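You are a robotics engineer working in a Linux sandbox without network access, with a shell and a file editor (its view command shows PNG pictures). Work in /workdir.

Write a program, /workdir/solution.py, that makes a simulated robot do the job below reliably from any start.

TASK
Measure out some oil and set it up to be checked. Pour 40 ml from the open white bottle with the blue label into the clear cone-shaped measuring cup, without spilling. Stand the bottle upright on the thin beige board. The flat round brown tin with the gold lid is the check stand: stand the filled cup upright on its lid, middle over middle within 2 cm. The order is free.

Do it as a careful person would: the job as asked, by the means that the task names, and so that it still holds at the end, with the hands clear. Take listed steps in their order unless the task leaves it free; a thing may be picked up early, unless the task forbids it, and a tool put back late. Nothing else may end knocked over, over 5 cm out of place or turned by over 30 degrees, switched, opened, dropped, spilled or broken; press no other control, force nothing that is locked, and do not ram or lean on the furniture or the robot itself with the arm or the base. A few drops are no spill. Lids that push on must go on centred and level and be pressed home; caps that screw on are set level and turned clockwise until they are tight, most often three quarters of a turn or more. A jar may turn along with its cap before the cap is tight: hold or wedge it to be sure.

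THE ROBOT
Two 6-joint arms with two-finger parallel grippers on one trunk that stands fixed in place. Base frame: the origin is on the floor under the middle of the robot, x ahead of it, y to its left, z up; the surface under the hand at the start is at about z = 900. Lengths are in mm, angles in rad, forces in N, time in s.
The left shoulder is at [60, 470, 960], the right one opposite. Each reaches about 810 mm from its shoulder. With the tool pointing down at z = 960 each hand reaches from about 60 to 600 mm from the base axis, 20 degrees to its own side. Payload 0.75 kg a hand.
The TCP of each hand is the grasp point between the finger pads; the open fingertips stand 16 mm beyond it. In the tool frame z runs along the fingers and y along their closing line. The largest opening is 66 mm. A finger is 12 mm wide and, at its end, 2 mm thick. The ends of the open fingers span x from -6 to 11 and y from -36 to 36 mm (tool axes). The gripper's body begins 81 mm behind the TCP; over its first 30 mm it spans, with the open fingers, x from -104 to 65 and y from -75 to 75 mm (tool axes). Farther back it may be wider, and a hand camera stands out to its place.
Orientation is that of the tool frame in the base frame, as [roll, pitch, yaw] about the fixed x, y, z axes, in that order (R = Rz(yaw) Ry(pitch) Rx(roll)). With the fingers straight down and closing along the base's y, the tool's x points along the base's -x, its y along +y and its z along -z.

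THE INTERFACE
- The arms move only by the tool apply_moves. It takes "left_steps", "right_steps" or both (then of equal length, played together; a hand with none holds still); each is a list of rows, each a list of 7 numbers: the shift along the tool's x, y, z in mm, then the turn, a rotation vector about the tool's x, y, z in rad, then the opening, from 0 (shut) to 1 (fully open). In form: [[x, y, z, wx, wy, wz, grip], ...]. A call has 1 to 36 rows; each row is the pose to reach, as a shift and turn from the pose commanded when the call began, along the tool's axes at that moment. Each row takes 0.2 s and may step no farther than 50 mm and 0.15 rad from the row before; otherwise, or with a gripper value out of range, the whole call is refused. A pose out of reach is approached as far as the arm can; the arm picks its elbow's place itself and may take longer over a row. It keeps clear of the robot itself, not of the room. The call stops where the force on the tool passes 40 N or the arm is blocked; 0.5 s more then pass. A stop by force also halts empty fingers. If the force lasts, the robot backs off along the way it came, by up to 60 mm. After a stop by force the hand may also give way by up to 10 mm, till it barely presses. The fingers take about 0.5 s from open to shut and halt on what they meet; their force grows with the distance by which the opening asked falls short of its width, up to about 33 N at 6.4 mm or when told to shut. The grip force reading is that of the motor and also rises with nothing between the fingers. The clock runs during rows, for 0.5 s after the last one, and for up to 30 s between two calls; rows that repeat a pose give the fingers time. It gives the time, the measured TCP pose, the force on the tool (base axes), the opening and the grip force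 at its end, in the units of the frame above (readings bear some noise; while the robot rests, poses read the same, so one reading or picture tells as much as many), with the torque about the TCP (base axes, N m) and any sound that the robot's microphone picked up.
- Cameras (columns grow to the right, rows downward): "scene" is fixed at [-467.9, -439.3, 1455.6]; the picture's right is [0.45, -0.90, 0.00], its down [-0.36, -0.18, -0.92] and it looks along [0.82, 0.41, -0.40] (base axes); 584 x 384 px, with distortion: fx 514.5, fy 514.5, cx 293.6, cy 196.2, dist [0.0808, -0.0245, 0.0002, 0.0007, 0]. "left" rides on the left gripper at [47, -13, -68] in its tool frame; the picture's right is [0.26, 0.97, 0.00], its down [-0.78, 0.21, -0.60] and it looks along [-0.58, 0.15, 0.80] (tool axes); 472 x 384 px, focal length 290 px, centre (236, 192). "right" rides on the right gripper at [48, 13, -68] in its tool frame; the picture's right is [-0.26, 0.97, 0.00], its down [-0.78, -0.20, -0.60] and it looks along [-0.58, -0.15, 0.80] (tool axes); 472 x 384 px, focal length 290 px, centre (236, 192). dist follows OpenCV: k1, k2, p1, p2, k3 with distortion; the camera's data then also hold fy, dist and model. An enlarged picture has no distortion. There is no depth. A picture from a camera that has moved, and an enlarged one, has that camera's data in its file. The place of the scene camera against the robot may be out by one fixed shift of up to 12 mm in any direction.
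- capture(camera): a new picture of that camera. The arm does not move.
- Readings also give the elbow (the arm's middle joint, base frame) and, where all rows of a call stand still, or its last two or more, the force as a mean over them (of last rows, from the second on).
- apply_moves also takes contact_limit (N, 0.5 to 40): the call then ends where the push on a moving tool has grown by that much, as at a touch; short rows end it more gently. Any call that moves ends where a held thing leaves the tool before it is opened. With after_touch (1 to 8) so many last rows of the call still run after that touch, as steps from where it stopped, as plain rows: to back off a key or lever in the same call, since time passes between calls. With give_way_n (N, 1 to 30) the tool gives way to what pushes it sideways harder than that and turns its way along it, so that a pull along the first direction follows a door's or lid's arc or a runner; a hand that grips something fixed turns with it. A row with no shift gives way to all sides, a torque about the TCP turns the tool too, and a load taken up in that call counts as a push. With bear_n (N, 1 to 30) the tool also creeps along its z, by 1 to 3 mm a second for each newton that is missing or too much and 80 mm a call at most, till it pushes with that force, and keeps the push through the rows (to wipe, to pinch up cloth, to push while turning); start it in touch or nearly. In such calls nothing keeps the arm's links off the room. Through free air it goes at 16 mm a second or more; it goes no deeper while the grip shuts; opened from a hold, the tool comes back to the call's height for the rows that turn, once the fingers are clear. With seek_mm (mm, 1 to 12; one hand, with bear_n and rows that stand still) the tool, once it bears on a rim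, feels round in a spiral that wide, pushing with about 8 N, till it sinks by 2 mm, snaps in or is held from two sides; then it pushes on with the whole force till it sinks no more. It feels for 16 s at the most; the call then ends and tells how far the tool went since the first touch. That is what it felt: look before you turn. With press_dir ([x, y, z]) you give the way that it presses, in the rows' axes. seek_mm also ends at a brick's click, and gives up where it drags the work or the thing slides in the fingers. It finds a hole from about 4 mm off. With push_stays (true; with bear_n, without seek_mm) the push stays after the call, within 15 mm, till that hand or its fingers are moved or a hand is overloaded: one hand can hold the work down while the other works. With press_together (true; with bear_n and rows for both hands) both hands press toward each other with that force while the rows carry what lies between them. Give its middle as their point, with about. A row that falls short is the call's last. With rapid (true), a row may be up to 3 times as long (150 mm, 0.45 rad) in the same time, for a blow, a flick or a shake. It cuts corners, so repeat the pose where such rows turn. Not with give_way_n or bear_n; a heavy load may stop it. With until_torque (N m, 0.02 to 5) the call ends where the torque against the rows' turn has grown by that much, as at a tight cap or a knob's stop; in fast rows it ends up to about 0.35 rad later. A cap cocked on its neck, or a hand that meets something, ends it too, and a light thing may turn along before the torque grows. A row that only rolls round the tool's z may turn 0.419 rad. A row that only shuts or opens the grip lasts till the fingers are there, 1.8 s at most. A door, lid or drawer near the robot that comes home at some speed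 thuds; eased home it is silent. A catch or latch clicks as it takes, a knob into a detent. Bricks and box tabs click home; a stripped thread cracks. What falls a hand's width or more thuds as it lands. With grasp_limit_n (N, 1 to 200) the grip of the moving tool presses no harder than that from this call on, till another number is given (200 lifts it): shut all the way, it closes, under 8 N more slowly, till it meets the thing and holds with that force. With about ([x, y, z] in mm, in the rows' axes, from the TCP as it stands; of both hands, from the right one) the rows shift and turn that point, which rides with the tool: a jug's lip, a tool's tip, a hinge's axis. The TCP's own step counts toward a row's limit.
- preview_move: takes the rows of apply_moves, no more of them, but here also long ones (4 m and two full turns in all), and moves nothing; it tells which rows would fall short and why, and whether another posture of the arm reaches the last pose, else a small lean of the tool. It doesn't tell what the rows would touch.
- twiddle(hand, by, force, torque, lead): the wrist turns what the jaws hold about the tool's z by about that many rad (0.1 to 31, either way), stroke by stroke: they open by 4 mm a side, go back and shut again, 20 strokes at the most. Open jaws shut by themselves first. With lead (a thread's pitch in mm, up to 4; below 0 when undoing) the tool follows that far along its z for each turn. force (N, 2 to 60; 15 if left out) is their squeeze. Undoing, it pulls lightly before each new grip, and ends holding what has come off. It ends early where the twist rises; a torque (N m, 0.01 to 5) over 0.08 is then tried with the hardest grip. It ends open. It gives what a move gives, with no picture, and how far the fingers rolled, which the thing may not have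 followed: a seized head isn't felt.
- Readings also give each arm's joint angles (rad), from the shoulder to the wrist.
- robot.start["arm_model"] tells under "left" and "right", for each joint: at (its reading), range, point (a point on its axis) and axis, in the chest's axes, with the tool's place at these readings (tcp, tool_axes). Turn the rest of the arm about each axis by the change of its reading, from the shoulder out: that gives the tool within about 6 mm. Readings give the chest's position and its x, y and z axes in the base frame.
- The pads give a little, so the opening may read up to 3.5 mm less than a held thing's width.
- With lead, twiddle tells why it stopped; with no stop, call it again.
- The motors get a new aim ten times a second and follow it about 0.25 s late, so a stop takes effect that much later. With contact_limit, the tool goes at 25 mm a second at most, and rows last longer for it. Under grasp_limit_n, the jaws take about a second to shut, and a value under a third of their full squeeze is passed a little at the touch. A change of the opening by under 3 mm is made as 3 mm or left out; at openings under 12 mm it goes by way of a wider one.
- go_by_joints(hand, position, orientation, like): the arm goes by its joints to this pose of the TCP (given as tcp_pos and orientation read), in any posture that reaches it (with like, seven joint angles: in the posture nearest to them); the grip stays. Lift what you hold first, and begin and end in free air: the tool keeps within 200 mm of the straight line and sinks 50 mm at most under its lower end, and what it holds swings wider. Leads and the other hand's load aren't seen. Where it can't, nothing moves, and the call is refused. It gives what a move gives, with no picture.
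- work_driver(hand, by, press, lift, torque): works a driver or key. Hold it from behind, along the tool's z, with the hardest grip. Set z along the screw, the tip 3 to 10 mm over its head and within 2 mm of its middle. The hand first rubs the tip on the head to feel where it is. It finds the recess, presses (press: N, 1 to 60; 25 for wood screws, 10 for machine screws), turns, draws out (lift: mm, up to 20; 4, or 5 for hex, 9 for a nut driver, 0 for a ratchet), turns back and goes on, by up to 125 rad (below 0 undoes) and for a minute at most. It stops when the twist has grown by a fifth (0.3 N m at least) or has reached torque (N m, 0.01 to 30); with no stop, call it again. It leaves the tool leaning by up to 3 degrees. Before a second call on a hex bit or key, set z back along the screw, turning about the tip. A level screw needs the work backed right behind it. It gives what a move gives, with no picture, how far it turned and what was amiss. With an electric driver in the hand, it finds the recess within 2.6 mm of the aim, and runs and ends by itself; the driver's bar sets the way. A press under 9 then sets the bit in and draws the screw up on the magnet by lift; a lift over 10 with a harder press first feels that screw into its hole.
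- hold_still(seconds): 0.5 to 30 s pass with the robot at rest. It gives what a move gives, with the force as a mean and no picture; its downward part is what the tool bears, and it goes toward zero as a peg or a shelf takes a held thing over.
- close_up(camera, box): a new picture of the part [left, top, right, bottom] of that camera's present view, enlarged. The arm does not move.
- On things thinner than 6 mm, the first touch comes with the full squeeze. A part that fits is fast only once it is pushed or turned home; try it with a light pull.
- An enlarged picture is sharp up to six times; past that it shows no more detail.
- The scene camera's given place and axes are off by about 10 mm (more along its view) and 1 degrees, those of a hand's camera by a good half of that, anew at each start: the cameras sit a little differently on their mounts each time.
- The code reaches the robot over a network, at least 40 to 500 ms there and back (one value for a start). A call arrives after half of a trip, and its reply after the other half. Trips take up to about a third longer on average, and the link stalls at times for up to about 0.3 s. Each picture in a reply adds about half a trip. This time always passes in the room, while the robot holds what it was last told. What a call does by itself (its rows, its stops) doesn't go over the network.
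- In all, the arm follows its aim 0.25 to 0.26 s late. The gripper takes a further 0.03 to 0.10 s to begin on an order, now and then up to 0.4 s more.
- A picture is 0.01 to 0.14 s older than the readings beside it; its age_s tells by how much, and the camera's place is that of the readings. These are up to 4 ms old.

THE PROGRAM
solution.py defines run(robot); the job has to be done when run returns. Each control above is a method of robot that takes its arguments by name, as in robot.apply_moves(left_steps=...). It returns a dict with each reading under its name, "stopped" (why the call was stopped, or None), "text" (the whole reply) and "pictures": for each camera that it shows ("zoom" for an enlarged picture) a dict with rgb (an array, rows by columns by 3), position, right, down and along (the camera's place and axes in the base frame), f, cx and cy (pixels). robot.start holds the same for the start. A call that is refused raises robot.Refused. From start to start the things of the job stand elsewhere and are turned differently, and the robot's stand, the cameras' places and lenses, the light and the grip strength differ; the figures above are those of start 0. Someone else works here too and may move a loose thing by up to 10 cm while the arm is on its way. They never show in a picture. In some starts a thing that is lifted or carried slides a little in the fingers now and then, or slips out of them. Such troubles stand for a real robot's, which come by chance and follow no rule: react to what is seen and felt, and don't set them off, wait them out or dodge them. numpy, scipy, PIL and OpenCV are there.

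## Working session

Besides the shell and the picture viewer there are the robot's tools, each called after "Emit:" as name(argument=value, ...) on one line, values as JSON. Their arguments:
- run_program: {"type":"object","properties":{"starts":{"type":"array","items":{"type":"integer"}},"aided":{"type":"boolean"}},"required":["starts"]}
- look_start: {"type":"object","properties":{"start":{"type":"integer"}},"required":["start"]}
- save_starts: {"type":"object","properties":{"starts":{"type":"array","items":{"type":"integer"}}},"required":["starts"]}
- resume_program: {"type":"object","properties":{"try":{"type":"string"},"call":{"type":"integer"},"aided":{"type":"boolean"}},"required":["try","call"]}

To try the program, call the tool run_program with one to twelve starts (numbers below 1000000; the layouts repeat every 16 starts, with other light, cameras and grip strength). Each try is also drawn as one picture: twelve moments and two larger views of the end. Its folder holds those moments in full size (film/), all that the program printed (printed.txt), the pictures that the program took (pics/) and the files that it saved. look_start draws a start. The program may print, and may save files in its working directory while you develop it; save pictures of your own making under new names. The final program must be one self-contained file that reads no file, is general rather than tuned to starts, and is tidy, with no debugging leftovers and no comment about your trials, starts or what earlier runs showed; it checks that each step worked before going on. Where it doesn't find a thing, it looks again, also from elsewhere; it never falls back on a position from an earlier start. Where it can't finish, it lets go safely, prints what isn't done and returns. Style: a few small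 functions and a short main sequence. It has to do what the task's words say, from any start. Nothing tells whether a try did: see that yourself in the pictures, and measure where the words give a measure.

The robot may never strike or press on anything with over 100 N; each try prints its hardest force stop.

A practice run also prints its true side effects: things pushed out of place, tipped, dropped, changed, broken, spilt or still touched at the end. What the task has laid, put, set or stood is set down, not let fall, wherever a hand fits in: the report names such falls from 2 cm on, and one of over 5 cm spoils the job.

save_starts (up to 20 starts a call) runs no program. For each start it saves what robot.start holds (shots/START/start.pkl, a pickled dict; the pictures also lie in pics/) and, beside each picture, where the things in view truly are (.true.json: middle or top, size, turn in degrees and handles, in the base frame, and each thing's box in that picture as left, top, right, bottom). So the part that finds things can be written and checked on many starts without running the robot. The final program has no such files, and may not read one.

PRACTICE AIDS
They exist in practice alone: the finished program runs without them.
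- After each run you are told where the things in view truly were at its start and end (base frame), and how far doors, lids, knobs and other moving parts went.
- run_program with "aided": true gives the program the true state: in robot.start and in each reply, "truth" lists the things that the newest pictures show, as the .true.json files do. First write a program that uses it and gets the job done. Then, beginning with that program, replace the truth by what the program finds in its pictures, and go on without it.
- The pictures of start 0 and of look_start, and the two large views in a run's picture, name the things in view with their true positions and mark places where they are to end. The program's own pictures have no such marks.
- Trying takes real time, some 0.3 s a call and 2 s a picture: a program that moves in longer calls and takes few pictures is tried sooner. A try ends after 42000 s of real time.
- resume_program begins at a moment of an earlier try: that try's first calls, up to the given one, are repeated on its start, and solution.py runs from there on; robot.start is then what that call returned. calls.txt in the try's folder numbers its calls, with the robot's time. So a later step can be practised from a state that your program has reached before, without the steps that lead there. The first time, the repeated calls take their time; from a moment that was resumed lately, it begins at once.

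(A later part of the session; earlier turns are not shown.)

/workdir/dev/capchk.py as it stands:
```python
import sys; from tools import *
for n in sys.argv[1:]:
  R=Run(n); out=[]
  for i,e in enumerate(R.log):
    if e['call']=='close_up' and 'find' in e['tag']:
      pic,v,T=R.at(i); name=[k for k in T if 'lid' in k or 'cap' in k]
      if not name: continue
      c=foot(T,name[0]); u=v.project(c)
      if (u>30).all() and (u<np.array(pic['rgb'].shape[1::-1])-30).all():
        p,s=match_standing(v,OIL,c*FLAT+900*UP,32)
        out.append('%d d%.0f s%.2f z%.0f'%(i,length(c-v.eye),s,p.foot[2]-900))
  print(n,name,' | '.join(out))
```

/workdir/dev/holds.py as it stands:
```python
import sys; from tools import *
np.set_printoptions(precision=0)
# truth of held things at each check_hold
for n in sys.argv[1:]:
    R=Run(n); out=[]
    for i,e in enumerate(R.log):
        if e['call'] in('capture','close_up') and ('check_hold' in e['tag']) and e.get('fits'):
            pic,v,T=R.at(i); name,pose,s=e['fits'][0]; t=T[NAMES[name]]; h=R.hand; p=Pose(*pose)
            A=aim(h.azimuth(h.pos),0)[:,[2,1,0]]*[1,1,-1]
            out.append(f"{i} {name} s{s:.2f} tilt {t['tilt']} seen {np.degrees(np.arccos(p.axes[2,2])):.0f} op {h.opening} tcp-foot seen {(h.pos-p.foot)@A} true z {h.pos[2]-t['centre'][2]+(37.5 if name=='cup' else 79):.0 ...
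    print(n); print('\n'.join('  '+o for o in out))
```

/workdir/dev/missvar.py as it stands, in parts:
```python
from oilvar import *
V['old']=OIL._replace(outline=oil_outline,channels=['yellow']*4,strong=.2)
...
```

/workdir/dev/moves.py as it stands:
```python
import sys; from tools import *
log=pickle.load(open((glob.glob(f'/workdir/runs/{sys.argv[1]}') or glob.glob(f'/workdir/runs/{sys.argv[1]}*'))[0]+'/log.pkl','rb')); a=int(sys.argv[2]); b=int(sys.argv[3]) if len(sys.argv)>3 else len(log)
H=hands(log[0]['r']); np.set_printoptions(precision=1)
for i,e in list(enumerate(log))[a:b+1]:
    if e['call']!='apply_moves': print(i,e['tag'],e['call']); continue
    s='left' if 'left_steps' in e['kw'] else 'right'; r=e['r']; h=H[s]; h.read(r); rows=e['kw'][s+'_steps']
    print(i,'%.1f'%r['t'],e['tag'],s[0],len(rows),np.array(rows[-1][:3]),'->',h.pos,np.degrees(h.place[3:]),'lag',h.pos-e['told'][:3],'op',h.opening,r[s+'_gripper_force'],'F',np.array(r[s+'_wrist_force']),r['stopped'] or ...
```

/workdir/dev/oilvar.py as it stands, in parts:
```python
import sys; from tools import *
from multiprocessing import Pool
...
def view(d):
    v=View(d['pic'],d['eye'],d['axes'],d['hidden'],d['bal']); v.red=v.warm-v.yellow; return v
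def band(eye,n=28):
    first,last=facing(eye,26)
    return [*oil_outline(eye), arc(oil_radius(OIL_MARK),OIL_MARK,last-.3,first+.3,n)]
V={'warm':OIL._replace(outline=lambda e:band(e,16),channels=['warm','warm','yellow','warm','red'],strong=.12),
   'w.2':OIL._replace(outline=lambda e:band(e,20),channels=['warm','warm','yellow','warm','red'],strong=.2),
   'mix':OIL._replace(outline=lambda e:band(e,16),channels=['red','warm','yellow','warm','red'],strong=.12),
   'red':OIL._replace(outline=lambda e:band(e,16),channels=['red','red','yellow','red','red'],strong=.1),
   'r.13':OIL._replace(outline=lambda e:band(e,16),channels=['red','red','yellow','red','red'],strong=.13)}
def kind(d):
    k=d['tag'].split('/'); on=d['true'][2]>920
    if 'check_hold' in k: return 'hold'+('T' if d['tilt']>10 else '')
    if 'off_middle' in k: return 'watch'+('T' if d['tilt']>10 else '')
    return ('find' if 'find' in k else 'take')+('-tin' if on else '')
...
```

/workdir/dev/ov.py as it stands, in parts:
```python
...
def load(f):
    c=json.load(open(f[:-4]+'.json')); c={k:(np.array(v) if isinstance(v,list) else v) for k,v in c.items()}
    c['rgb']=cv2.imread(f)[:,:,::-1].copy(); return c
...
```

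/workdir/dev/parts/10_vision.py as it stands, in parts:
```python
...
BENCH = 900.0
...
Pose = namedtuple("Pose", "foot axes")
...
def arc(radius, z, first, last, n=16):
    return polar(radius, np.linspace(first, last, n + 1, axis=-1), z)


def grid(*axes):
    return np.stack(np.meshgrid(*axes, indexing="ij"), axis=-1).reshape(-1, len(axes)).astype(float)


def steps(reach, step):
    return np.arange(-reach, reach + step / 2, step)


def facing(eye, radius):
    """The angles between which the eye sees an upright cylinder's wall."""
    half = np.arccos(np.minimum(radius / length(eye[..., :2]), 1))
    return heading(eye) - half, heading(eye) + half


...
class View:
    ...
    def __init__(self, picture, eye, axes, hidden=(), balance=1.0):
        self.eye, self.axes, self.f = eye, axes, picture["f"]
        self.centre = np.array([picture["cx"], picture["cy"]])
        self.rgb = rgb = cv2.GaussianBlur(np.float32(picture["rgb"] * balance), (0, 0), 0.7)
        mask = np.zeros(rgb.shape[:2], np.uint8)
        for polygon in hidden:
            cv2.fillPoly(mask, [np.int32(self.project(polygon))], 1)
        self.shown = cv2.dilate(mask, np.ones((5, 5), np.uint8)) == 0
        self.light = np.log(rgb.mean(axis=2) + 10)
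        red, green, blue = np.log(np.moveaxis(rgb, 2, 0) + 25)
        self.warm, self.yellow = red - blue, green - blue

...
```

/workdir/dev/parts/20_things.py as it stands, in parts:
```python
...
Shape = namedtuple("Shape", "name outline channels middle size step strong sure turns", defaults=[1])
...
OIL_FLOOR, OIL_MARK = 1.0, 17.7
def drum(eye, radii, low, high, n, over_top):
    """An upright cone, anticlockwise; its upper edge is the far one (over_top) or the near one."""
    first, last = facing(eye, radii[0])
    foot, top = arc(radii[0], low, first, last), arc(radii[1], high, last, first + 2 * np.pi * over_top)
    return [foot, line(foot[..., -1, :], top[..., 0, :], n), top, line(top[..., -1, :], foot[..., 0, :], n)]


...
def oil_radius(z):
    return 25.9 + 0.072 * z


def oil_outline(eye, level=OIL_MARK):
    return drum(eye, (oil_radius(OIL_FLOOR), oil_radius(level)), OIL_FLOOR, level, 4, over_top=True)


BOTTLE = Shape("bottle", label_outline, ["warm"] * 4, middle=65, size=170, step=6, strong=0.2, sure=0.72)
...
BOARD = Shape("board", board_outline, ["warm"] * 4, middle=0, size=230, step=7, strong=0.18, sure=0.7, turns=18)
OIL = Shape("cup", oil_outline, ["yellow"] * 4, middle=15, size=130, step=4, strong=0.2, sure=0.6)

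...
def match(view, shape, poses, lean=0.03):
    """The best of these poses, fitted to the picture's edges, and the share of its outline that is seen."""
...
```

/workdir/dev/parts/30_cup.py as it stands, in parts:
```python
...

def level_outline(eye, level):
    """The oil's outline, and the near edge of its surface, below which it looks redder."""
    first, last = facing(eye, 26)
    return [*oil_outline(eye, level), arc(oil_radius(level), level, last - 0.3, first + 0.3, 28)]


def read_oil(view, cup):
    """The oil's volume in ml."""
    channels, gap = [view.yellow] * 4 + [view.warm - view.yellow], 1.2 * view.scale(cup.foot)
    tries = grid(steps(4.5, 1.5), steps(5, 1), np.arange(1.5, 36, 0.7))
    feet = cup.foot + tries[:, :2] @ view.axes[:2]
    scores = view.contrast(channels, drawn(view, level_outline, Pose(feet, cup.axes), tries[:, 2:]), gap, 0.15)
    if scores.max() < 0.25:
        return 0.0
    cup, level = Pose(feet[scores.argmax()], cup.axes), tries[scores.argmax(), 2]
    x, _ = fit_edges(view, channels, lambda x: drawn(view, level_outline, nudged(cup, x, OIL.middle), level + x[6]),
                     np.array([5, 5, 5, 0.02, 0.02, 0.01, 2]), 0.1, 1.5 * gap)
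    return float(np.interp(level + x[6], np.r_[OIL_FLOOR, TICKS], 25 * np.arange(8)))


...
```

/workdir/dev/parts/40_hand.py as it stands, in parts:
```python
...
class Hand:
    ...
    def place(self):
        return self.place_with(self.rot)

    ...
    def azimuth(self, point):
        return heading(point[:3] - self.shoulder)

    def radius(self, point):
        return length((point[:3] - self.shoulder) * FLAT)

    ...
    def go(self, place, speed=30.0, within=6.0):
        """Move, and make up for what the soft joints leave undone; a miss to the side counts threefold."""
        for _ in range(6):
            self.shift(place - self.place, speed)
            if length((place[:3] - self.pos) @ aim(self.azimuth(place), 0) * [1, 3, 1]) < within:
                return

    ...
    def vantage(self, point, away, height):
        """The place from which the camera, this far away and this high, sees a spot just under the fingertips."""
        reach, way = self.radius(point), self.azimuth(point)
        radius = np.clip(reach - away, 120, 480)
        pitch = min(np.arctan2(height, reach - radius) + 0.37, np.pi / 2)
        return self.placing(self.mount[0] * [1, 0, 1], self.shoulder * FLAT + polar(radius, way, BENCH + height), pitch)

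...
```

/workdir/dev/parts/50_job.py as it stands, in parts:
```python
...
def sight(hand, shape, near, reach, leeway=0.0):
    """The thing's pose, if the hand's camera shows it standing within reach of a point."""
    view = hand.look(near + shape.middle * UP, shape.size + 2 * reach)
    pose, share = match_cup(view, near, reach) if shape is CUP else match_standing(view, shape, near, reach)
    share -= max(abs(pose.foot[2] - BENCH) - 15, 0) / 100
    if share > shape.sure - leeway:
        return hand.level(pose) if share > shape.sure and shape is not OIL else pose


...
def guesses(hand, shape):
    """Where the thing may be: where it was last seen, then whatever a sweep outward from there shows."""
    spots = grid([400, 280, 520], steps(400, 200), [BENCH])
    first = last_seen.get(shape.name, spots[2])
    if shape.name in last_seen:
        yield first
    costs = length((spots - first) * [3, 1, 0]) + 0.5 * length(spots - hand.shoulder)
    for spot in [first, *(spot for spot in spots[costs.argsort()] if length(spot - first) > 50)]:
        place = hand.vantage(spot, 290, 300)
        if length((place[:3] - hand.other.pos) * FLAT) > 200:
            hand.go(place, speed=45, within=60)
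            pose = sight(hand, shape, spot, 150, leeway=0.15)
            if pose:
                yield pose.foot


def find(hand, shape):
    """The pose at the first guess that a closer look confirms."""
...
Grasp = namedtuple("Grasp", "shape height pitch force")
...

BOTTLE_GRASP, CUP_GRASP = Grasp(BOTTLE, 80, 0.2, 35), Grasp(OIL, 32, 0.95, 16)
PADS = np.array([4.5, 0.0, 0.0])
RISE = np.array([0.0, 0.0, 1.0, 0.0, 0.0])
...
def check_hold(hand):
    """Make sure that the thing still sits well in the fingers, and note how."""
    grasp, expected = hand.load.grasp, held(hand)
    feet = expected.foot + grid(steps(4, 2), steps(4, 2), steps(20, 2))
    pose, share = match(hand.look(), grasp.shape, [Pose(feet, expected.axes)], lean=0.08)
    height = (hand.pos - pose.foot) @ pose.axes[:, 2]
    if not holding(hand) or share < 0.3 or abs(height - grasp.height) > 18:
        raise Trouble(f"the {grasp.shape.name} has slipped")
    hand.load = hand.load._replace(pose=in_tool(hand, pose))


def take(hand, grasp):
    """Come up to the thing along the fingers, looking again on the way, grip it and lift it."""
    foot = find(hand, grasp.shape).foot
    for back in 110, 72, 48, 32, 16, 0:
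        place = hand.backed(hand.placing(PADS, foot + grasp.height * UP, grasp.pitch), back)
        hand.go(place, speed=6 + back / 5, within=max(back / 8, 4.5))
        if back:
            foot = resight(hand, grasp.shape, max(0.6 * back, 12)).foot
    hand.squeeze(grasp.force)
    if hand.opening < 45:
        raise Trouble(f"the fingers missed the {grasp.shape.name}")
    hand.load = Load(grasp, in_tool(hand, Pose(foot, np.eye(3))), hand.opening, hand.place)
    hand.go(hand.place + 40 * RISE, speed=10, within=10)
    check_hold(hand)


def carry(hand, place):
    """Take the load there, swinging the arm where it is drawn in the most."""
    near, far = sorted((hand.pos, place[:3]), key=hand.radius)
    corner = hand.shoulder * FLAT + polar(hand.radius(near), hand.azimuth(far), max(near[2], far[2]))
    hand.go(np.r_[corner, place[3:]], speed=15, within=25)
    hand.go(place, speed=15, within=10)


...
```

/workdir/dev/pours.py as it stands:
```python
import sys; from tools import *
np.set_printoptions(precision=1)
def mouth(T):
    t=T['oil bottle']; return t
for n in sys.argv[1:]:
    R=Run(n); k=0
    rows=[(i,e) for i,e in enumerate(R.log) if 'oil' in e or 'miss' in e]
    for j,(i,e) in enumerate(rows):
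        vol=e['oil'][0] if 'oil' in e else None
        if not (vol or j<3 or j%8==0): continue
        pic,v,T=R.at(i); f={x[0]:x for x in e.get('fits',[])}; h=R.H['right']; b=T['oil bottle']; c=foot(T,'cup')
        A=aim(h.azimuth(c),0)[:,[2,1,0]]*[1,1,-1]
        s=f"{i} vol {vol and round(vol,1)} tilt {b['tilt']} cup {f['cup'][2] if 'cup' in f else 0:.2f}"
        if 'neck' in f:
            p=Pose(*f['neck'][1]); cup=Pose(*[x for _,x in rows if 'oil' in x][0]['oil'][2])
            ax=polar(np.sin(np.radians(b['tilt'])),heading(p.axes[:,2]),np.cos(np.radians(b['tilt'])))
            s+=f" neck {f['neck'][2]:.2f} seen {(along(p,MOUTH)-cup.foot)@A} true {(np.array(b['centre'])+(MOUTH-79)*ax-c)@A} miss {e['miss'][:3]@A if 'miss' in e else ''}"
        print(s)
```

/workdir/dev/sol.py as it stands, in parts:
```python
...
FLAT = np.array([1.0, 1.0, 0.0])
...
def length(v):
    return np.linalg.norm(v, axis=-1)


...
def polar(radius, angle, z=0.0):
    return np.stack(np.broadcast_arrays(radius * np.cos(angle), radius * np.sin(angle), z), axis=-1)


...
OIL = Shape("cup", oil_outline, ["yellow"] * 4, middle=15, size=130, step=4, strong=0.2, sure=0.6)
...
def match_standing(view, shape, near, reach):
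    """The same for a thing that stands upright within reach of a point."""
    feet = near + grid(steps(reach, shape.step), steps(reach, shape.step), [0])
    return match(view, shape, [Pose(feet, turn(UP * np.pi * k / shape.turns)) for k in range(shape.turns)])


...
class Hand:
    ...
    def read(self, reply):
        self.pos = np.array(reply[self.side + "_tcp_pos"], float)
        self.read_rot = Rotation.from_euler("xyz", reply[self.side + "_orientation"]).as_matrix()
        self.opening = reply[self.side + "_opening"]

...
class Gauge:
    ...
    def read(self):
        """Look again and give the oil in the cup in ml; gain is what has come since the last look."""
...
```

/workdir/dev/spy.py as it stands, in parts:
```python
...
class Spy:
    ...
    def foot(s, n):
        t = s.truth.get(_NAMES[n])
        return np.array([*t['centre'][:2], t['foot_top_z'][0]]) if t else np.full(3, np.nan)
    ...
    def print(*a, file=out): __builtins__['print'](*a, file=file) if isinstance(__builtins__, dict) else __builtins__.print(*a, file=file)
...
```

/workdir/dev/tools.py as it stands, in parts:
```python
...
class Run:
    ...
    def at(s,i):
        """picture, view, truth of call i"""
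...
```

```bash
cd /workdir/dev; python - <<'E'
s=open('oilvar.py').read()
a,b=s.index("V={"),s.index("def kind")
s=s[:a]+'''V={'red':OIL._replace(outline=lambda e:band(e,16),channels=['red','red','yellow','red','red'],strong=.1),
   'r28':OIL._replace(outline=lambda e:band(e,28),channels=['red','red','yellow','red','red'],strong=.1)}
'''+s[b:]
open('oilvar.py','w').write(s)
s=open('capchk.py').read().replace('from tools import *','from oilvar import *').replace("p,s=match_standing(v,OIL,","v.red=v.warm-v.yellow; p,s=match_standing(v,V['r28'],").replace("out.append('%d d%.0f s%.2f z%.0f'%(i,length(c-v.eye),s,p.foot[2]-900))","s>.4 and out.append('%d d%.0f s%.2f z%.0f'%(i,length(c-v.eye),s,p.foot[2]-900))")
open('capchk.py','w').write(s)
E
python oilvar.py; python capchk.py 019_start13 020_start13 020_start2 020_start3 021_start0 021_start6
```

```text
find      red   n 51 err med  9.0 p90 19.7 max 26.4 share min 0.75 p10 0.79 med 0.88 max 0.91
find      r28   n 51 err med  9.1 p90 19.6 max 26.4 share min 0.71 p10 0.76 med 0.87 max 0.91
find-tin  red   n105 err med  9.6 p90 21.1 max 24.9 share min 0.38 p10 0.54 med 0.64 max 0.85
find-tin  r28   n105 err med  9.4 p90 21.1 max 25.0 share min 0.37 p10 0.56 med 0.65 max 0.82
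hold      red   n 51 err med  6.4 p90  8.3 max  9.3 share min 0.54 p10 0.64 med 0.75 max 0.95
hold      r28   n 51 err med  5.9 p90  8.5 max 12.5 share min 0.59 p10 0.65 med 0.79 max 0.94
holdT     red   n  6 err med 21.3 p90 22.5 max 22.8 share min 0.26 p10 0.26 med 0.29 max 0.34
holdT     r28   n  6 err med 20.1 p90 21.6 max 21.9 share min 0.21 p10 0.21 med 0.24 max 0.28
take      red   n144 err med  7.6 p90 10.2 max 11.2 share min 0.77 p10 0.80 med 0.89 max 0.96
take      r28   n144 err med  7.7 p90 10.1 max 11.1 share min 0.79 p10 0.82 med 0.90 max 0.97
take-tin  red   n 21 err med  9.9 p90 10.3 max 10.4 share min 0.68 p10 0.68 med 0.80 max 0.86
take-tin  r28   n 21 err med  9.7 p90 10.3 max 15.9 share min 0.71 p10 0.74 med 0.82 max 0.88
watch     red   n 87 err med 10.1 p90 18.7 max 23.9 share min 0.54 p10 0.57 med 0.70 max 0.89
watch     r28   n 87 err med 10.0 p90 19.0 max 23.9 share min 0.53 p10 0.59 med 0.72 max 0.90
watchT    red   n  6 err med 23.7 p90 32.1 max 33.6 share min 0.39 p10 0.39 med 0.42 max 0.46
watchT    r28   n  6 err med 24.1 p90 29.5 max 30.9 share min 0.46 p10 0.46 med 0.49 max 0.54
019_start13 ['lid'] 4 d411 s0.47 z29 | 10 d406 s0.41 z-47 | 42 d421 s0.65 z-56 | 44 d370 s0.51 z-44 | 52 d370 s0.41 z5 | 88 d402 s0.43 z-45 | 93 d421 s0.64 z-57 | 95 d370 s0.69 z-44 | 103 d370 s0.41 z11 | 144 d419 s0.64 z-53 | 146 d371 s0.76 z-49
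020_start13 ['lid'] 4 d409 s0.49 z31
020_start2 ['lid'] 
020_start3 ['lid'] 
021_start0 ['lid'] 208 d469 s0.44 z-14 | 374 d470 s0.47 z-14 | 386 d517 s0.49 z-45
021_start6 ['lid'] 10 d473 s0.41 z-18 | 12 d419 s0.46 z-44 | 205 d467 s0.52 z-35
```

```bash
cd /workdir/dev; python holds.py 019_start1 020_start13 020_start2 020_start3 020_start7 021_start0 021_start4 021_start5 021_start6 | grep -v " cup "; python pours.py 021_start0 021_start5 | cut -c1-150
```

```text
019_start1
  34 bottle s0.39 tilt 1 seen 3 op 56.6 tcp-foot seen [-3. -1. 83.] true z 91
  42 bottle s0.36 tilt 1 seen 3 op 56.6 tcp-foot seen [-2. -1. 83.] true z 91
  158 bottle s0.36 tilt 3 seen 1 op 56.6 tcp-foot seen [-5. -0. 83.] true z 89
020_start13
  34 bottle s0.71 tilt 0 seen 1 op 54.1 tcp-foot seen [ 4. -1. 87.] true z 96
  41 bottle s0.68 tilt 1 seen 2 op 53.7 tcp-foot seen [ 4.  1. 87.] true z 97
  169 bottle s0.74 tilt 3 seen 4 op 53.0 tcp-foot seen [ 5. -1. 88.] true z 96
020_start2
  32 bottle s0.80 tilt 1 seen 1 op 54.5 tcp-foot seen [ 1.  2. 85.] true z 80
  40 bottle s0.77 tilt 1 seen 1 op 54.5 tcp-foot seen [ 1.  1. 85.] true z 80
  168 bottle s0.68 tilt 1 seen 0 op 54.5 tcp-foot seen [ 1.  1. 85.] true z 81
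020_start3
  32 bottle s0.89 tilt 0 seen 1 op 55.1 tcp-foot seen [ 0.  2. 82.] true z 83
  40 bottle s0.95 tilt 0 seen 1 op 55.1 tcp-foot seen [ 1.  2. 82.] true z 83
  157 bottle s0.89 tilt 1 seen 2 op 55.1 tcp-foot seen [-0.  2. 83.] true z 83
020_start7
  35 bottle s0.83 tilt 0 seen 3 op 54.1 tcp-foot seen [ 2.  2. 86.] true z 92
  43 bottle s0.80 tilt 1 seen 3 op 53.8 tcp-foot seen [ 2.  1. 86.] true z 92
  162 bottle s0.80 tilt 2 seen 4 op 53.8 tcp-foot seen [ 1.  1. 86.] true z 92
021_start0
  33 bottle s0.86 tilt 0 seen 2 op 55.2 tcp-foot seen [-0.  2. 83.] true z 85
  48 bottle s0.89 tilt 0 seen 2 op 55.2 tcp-foot seen [-1.  2. 82.] true z 85
  164 bottle s0.83 tilt 1 seen 3 op 54.9 tcp-foot seen [-2.  2. 83.] true z 84
021_start4
  60 bottle s0.83 tilt 0 seen 0 op 54.5 tcp-foot seen [ 4. -0. 85.] true z 94
  74 bottle s0.81 tilt 0 seen 1 op 54.5 tcp-foot seen [ 3. -0. 84.] true z 95
  189 bottle s0.92 tilt 2 seen 2 op 54.5 tcp-foot seen [ 1. -1. 85.] true z 94
021_start5
  32 bottle s0.79 tilt 1 seen 6 op 55.4 tcp-foot seen [-4.  5. 82.] true z 81
  46 bottle s0.86 tilt 1 seen 1 op 55.4 tcp-foot seen [ 3.  1. 85.] true z 81
  170 bottle s0.92 tilt 1 seen 1 op 55.4 tcp-foot seen [ 3.  1. 85.] true z 81
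021_start6
  32 bottle s0.84 tilt 0 seen 1 op 55.3 tcp-foot seen [ 1. -1. 84.] true z 87
  46 bottle s0.89 tilt 0 seen 1 op 55.3 tcp-foot seen [-0.  0. 84.] true z 87
  164 bottle s0.81 tilt 0 seen 2 op 55.3 tcp-foot seen [ 3. -1. 85.] true z 87
50 vol None tilt 41 cup 0.00 neck 0.73 seen [ -17.2 -103.5  166.2] true [-14.2 -91.1 176.6] miss [-3.  -6.4 12. ]
54 vol None tilt 47 cup 0.00 neck 0.78 seen [  0.9 -46.9 172.2] true [  2.4 -36.4 180.1] miss [-0.3 -2.6 -3.2]
56 vol 0.0 tilt 47 cup 0.00 neck 0.83 seen [  9.2 -21.1 166.5] true [ 10.3 -11.9 173.1] miss [ 1.6 -0.   1. ]
68 vol 0.0 tilt 52 cup 0.00 neck 0.81 seen [ 10.2 -15.4 161.9] true [ 11.7  -7.7 169.2] miss [-0.1 -1.5  0.2]
84 vol 0.0 tilt 60 cup 0.00 neck 0.91 seen [  9.4  -8.6 153.8] true [ 10.1  -1.9 160.5] miss [-0.5 -3.  -0. ]
100 vol 0.0 tilt 68 cup 0.00 neck 0.84 seen [  8.1  -2.8 145.5] true [ 10.    1.9 151.1] miss [-0.5 -5.  -0.5]
116 vol 0.0 tilt 75 cup 0.00 neck 0.86 seen [  6.5  -7.4 128.8] true [  9.7  -3.6 135.4] miss [0.5 2.4 6.9]
132 vol 0.0 tilt 83 cup 0.00 neck 0.81 seen [  5.8  -2.6 124.7] true [  9.    1.7 131.1] miss [-1.  -1.1  1.9]
140 vol 8.4 tilt 86 cup 0.00 neck 0.91 seen [  5.   -4.1 123.6] true [  8.3   1.2 131.2] miss [-1.1  0.6 -1.6]
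142 vol 11.8 tilt 86 cup 0.00 neck 0.89 seen [  5.1  -4.1 124.5] true [  8.6   1.2 132.2] miss [-1.2  0.6 -2.2]
144 vol 13.9 tilt 86 cup 0.00 neck 0.89 seen [  5.2  -4.1 125.1] true [  8.6   1.2 132.2] miss [-1.2  0.5 -2.8]
146 vol 15.5 tilt 86 cup 0.00 neck 0.91 seen [  5.3  -3.9 125.8] true [  8.7   1.2 133.2] miss [-1.3  0.4 -3.5]
148 vol 18.7 tilt 87 cup 0.00 neck 0.91 seen [  4.7  -3.3 125. ] true [  7.8   2.6 131.9] miss [-1.2 -0.2 -3.7]
150 vol 22.4 tilt 87 cup 0.00 neck 0.91 seen [  4.7  -2.8 125.7] true [  7.9   2.6 132.9] miss [-1.4 -0.8 -4.5]
152 vol 24.1 tilt 87 cup 0.00 neck 0.91 seen [  4.5  -3.8 125.5] true [  7.1   1.9 132.9] miss [-1.2  0.2 -4.5]
154 vol 26.9 tilt 87 cup 0.00 neck 0.91 seen [  4.5  -3.6 125.4] true [  7.3   2.  133.9] miss [-1.2  0.  -5. ]
156 vol 30.7 tilt 88 cup 0.00
159 vol 39.4 tilt 83 cup 0.00
48 vol None tilt 41 cup 0.00 neck 0.75 seen [-22.2 -93.3 177.6] true [-20.6 -93.7 179.6] miss [ -1.3 -14.4 -10. ]
50 vol None tilt 48 cup 0.00 neck 0.83 seen [ -5.8 -47.4 168.7] true [ -5.1 -49.3 169.2] miss [ 0.4 -1.3 -0.7]
52 vol 0.0 tilt 48 cup 0.00 neck 0.84 seen [  9.8 -21.5 166.5] true [ 10.4 -23.9 167.2] miss [-0.4  0.3 -1.6]
64 vol 0.0 tilt 53 cup 0.00 neck 0.84 seen [  9.8 -15.9 162. ] true [ 10.4 -19.7 163.1] miss [-1.  -1.1 -2.2]
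80 vol 0.0 tilt 61 cup 0.00 neck 0.97 seen [  8.8  -9.  153.7] true [  9.6 -14.8 154.4] miss [-0.8 -2.7 -2. ]
96 vol 0.0 tilt 69 cup 0.00 neck 1.00 seen [  7.6  -4.6 145.2] true [  8.6 -10.4 144.9] miss [-0.8 -3.3 -1.5]
112 vol 0.0 tilt 77 cup 0.00 neck 0.95 seen [  6.2  -6.7 136.1] true [  8.1 -13.  135.9] miss [-0.2  1.6 -1.4]
128 vol 0.0 tilt 84 cup 0.00 neck 0.91 seen [  4.5  -6.6 126.1] true [  6.6 -10.9 127.8] miss [-0.4  2.8 -0. ]
140 vol 6.3 tilt 90 cup 0.00 neck 0.89 seen [  3.5  -8.2 118.5] true [  5.5 -12.  120. ] miss [-0.4  4.7  0.4]
142 vol 11.3 tilt 90 cup 0.00 neck 0.91 seen [  3.7  -8.3 119.1] true [  5.3 -12.  120. ] miss [-0.4  4.9  0.2]
144 vol 13.7 tilt 90 cup 0.00 neck 0.89 seen [  3.7  -8.7 118.6] true [  5.2 -12.1 120. ] miss [-0.4  5.2  0.6]
146 vol 16.2 tilt 90 cup 0.00 neck 0.89 seen [  3.7  -8.2 118.7] true [  5.4 -12.  120. ] miss [-0.4  4.8  0.6]
148 vol 16.8 tilt 90 cup 0.00 neck 0.89 seen [  3.7  -9.5 117.8] true [  5.3 -12.1 120. ] miss [-0.5  6.1  1. ]
150 vol 20.0 tilt 91 cup 0.00 neck 0.92 seen [  3.6  -6.6 117.1] true [  5.7  -9.9 118.7] miss [-0.7  3.1  0.7]
152 vol 24.4 tilt 91 cup 0.00 neck 0.91 seen [  3.2  -5.1 116.6] true [  5.2  -8.6 118.7] miss [-0.7  1.6  1. ]
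154 vol 28.0 tilt 91 cup 0.00 neck 0.91 seen [  3.1  -4.6 116.6] true [  5.4  -8.6 117.7] miss [-0.7  1.   1. ]
156 vol 32.5 tilt 91 cup 0.00
159 vol 38.3 tilt 86 cup 0.00 neck 0.83 seen [  4.2  -4.1 122.1] true [  5.6  -8.  123.2] miss [-0.6  0.5  1.5]
163 vol 39.3 tilt 86 cup 0.00
```

```bash
cd /workdir/dev; python - <<'E'
def sub(f,a,b):
    s=open(f).read(); assert a in s,(f,a); open(f,'w').write(s.replace(a,b))
sub('parts/10_vision.py','self.warm, self.yellow = red - blue, green - blue','self.warm, self.red, self.yellow = red - blue, red - green, green - blue')
sub('parts/20_things.py','''    return drum(eye, (oil_radius(OIL_FLOOR), oil_radius(level)), OIL_FLOOR, level, 4, over_top=True)
''','''    """The oil's outline, and the near edge of its surface, below which it looks redder."""
    first, last = facing(eye, 26)
    return [*drum(eye, (oil_radius(OIL_FLOOR), oil_radius(level)), OIL_FLOOR, level, 4, over_top=True),
            arc(oil_radius(level), level, last - 0.3, first + 0.3, 28)]
''')
sub('parts/20_things.py','OIL = Shape("cup", oil_outline, ["yellow"] * 4, middle=15, size=130, step=4, strong=0.2, sure=0.6)','OIL = Shape("cup", oil_outline, ["red", "red", "yellow", "red", "red"], middle=15, size=130, step=4, strong=0.1, sure=0.56)')
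s=open('parts/30_cup.py').read(); a,b=s.index('def level_outline'),s.index('def read_oil')
s=(s[:a]+s[b:]).replace('level_outline','oil_outline').replace('[view.warm - view.yellow]','[view.red]'); open('parts/30_cup.py','w').write(s)
f='parts/50_job.py'
sub(f,'abs(pose.foot[2] - BENCH) - 15','abs(pose.foot[2] - near[2]) - 15')
sub(f,'                yield pose.foot\n','                yield np.r_[pose.foot[:2], spot[2]]\n')
sub(f,'Grasp(OIL, 32, 0.95, 16)','Grasp(OIL, 36, 0.95, 16)')
sub(f,'share < 0.3 or abs(height','share < 0.42 or abs(height')
E
./build.sh dev/spy.py; python - <<'E'
from tools import *
for n in '019_start1','020_start13','020_start2':
    R=Run(n)
    for i,e in enumerate(R.log):
        if 'check_hold' in e['tag'] and e.get('fits') and e['fits'][0][0]=='bottle':
            pic,v,T=R.at(i); p=Pose(*e['fits'][0][1]); print(n,i,match(v,BOTTLE,[Pose(p.foot+grid(steps(4,2),steps(4,2),steps(20,2)),p.axes)],lean=.08)[1])
E
python show.py 4 0.68 019_start1:34,158 020_start13:34,169
```

```text
019_start1 34 0.9166666666666666
019_start1 42 0.861111111111111
019_start1 158 0.7777777777777777
020_start13 34 0.7142857142857143
020_start13 41 0.6845238095238095
020_start13 169 0.7738095238095238
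020_start2 32 0.8035714285714286
020_start2 40 0.7738095238095238
020_start2 168 0.6845238095238095
```

View /workdir/dev/v.png

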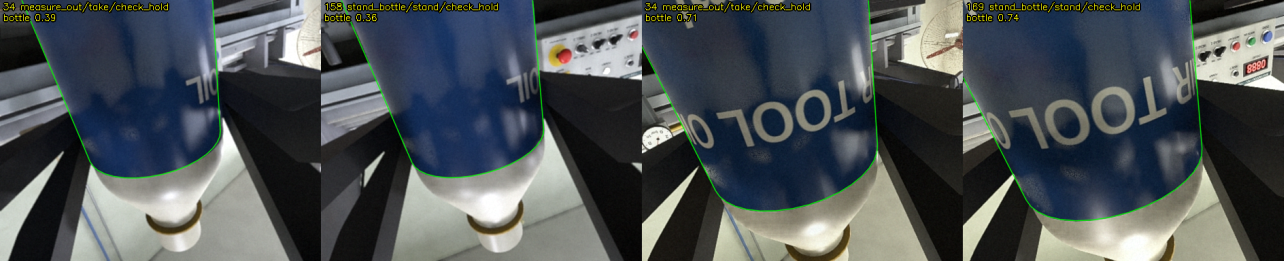

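```bash
cd /workdir/dev; python moves.py 021_start5 243 262 | cut -c1-140; cat low.py
```

```text
243 200.2 let_go/lower l 1 [2.5 0.1 3.1] -> [520.6 -38.7 966.5] [54.7 -0.5] lag [  2.1   0.6 -30.8] op 58.4 13.0 F [ 23.7 -26.8   3.7]  
244 201.0 let_go/lower l 1 [2.5 0.1 3.1] -> [520.5 -38.6 960.8] [54.9 -0.5] lag [  2.    0.7 -32.5] op 58.4 13.2 F [ 21.  -24.6   2.2]  
245 201.8 let_go/lower l 1 [2.5 0.1 3.1] -> [520.1 -38.6 953.9] [55.1 -0.6] lag [  1.6   0.7 -35.4] op 58.4 12.8 F [ 26.5 -28.    2.9]  
246 202.6 let_go/lower l 1 [2.5 0.1 3.1] -> [520.  -38.1 950.2] [55.1 -0.4] lag [  1.5   1.2 -35.1] op 58.4 12.9 F [ 26.4 -28.6   2.8]  
247 203.4 let_go/lower l 1 [2.5 0.1 3.1] -> [519.7 -38.3 949.1] [54.9 -0.5] lag [  1.2   1.  -32.2] op 58.4 13.2 F [ 20.4 -23.5   1.8]  
248 204.2 let_go/lower l 1 [2.5 0.1 3.1] -> [519.1 -37.6 942.5] [55.1 -0.5] lag [  0.6   1.7 -34.8] op 58.4 13.6 F [ 25.4 -28.7   1.9]  
249 205.1 let_go/lower l 1 [2.5 0.1 3.1] -> [519.1 -37.7 938.8] [55.  -0.5] lag [  0.6   1.6 -34.5] op 58.4 13.2 F [ 26.4 -27.9   1.1]  
250 205.9 let_go/lower l 1 [2.5 0.1 3.1] -> [519.2 -38.1 936.5] [54.9 -0.5] lag [  0.7   1.2 -32.8] op 58.4 12.4 F [ 23.3 -26.7   1.3]  
251 206.7 let_go/lower l 1 [2.5 0.1 3.1] -> [519.5 -38.4 934.4] [54.6 -0.5] lag [  1.    0.9 -30.9] op 58.4 13.4 F [ 23.8 -25.7   2. ]  
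252 207.5 let_go/lower l 1 [2.5 0.1 3.1] -> [519.6 -38.5 934.3] [54.3 -0.5] lag [  1.1   0.8 -27. ] op 58.4 13.0 F [ 23.2 -25.7   3.4]  
253 208.3 let_go/lower l 1 [-5.  -0.1 -6.3] -> [519.  -37.5 937.5] [54.6 -0.6] lag [  0.5   1.8 -31.8] op 58.4 12.6 F [-5.1  5.3 -7.6]  
254 209.1 let_go/release/squeeze l 1 [0. 0. 0.] -> [519.3 -37.4 938.6] [54.6 -0.5] lag [  0.8   1.9 -30.7] op 65.9 0.0 F [ 7.3 -8.3 -3.8]  
255 211.3 let_go/release/go l 8 [ 47.1   0.8 -61.3] -> [470.5  17.4 964. ] [54.2 -0.4] lag [  2.3   1.1 -24. ] op 65.9 0.0 F [ 16.4 -17.2   
256 213.4 let_go/release/go l 7 [-115.6   -2.4 -145.7] -> [ 469.5   18.1 1162.2] [52.  -0.7] lag [  1.3   1.8 -11.8] op 65.9 0.0 F [-8.   9.
257 217.0 let_go/go l 14 [ 331.6  190.6 -289.1] -> [ 311.6  469.6 1182.4] [68.3 -0.5] lag [ 2.8  1.5 -9.4] op 65.9 0.1 F [ 8.7 -1.4  6.7]  
258 219.5 stand_cup/find/go l 9 [  91.3 -222.6   59. ] -> [ 246.8  248.3 1098.7] [64.6 -0.5] lag [-0.5  3.6 -5.7] op 65.9 0.0 F [-0.3  1.2  
259 stand_cup/find/sight close_up
260 221.9 stand_cup/take/find/go l 8 [-194.    18.2   94.6] -> [ 397.8   94.9 1089.7] [65.5 -0.4] lag [ -3.2   2.7 -11.4] op 65.9 0.1 F [-12
261 stand_cup/take/find/sight close_up
262 223.9 stand_cup/take/go l 6 [  0.3   1.7 140.8] -> [441.1  51.2 966.9] [54.3 -0.6] lag [-0.5  1.5 -6.2] op 65.9 0.1 F [ 0.9 -2.3  5.2]  
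import sys; from tools import *
for n in sys.argv[1:]:
    R=Run(n); rows=[]; 
    for i,e in enumerate(R.log):
        if e['call']=='apply_moves':
            s='left' if 'left_steps' in e['kw'] else 'right'; z=e['r'][s+'_tcp_pos'][2]
            if 'lower' in e['tag']:
                nx=R.log[i+1]['r'].get('truth',[]); nm='oil bottle' if s=='right' else 'measuring cup'
                f=[t['foot_top_z'][0] for t in nx if t['name']==nm]
                rows.append('%.1f'%(last[s]-z)+(':%d'%(f[0]-900) if f else '')+'/%d'%e['r'][s+'_wrist_force'][2])
            elif rows: print(n,i,s,' '.join(rows)); rows=[]
            last={k:e['r'][k+'_tcp_pos'][2] for k in ('left','right')}
```

```bash
cd /workdir/dev; cat > forces.py <<'E'
import sys; from tools import *
for n in sys.argv[1:]:
    L=pickle.load(open(f'/workdir/runs/{n}/log.pkl','rb')); best={}
    for i,e in enumerate(L):
        if e['call']=='apply_moves':
            s='left' if 'left_steps' in e['kw'] else 'right'; F=length(np.array(e['r'][s+'_wrist_force'])); p=np.array(e['r'][s+'_tcp_pos'])
            k=s[0]+':'+'/'.join(e['tag'].split('/')[1:3]); r=length((p-[60,470 if s=='left' else -470,0])*FLAT)
            best[k]=max(best.get(k,(0,)),(round(F),i,round(r)))
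    print(n,sorted(((v,k) for k,v in best.items()),reverse=True)[:3])
E
python forces.py 019_start1 020_start13 020_start2 020_start3 020_start7 021_start0 021_start4 021_start5 021_start6
```

```text
019_start1 [((22, 159, 556), 'l:stand/go'), ((21, 195, 323), 'r:go'), ((21, 186, 271), 'r:stand/lower')]
020_start13 [((21, 170, 560), 'l:stand/go'), ((18, 232, 574), 'l:take/go'), ((17, 208, 323), 'r:go')]
020_start2 [((33, 232, 387), 'r:go'), ((23, 169, 557), 'l:stand/go'), ((18, 205, 362), 'r:stand/lower')]
020_start3 [((25, 190, 382), 'r:go'), ((24, 189, 484), 'l:release/go'), ((22, 184, 369), 'r:release/squeeze')]
020_start7 [((35, 232, 679), 'l:take/go'), ((27, 163, 565), 'l:stand/go'), ((25, 239, 519), 'r:stand/go')]
021_start0 [((36, 303, 476), 'l:take/go'), ((32, 405, 564), 'l:take/find'), ((24, 198, 253), 'r:stand/lower')]
021_start4 [((28, 247, 643), 'l:take/go'), ((24, 190, 555), 'l:stand/go'), ((18, 186, 573), 'r:pour/go')]
021_start5 [((39, 246, 685), 'l:lower'), ((33, 234, 686), 'l:take/go'), ((29, 273, 678), 'l:take/squeeze')]
021_start6 [((24, 233, 532), 'r:stand/go'), ((18, 195, 299), 'r:stand/lower'), ((18, 165, 561), 'l:stand/go')]
```

```bash
cd /workdir/dev; python - <<'E'
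def sub(f,a,b):
    s=open(f).read(); assert a in s,(f,a); open(f,'w').write(s.replace(a,b))
f='parts/50_job.py'
sub(f,'''    foot = find(hand, grasp.shape).foot
''','''    foot = find(hand, grasp.shape).foot
    steepest = np.interp(hand.radius(foot), [640, 720], [1.0, 0.55])  # flatter fingers reach farther
    grasp = grasp._replace(pitch=min(grasp.pitch, steepest))
''')
sub(f,'''    """Take the load there, swinging the arm where it is drawn in the most."""
    near, far = sorted((hand.pos, place[:3]), key=hand.radius)
    corner = hand.shoulder * FLAT + polar(hand.radius(near), hand.azimuth(far), max(near[2], far[2]))
''','''    """Take the load there, rising first, and swinging the arm where it is drawn in the most."""
    if place[2] - hand.pos[2] > 20:
        hand.go(hand.place + (place[2] - hand.pos[2]) * RISE, speed=15, within=12)
    near, far = sorted((hand.pos, place[:3]), key=hand.radius)
    corner = hand.shoulder * FLAT + polar(hand.radius(near), hand.azimuth(far), max(near[2], far[2]))
''')
sub('parts/40_hand.py','np.clip(reach - away, 120, 480)','np.clip(reach - away, 120, 455)')
E
./build.sh dev/spy.py; python -c "import sol"
```

```text
(no output)
```

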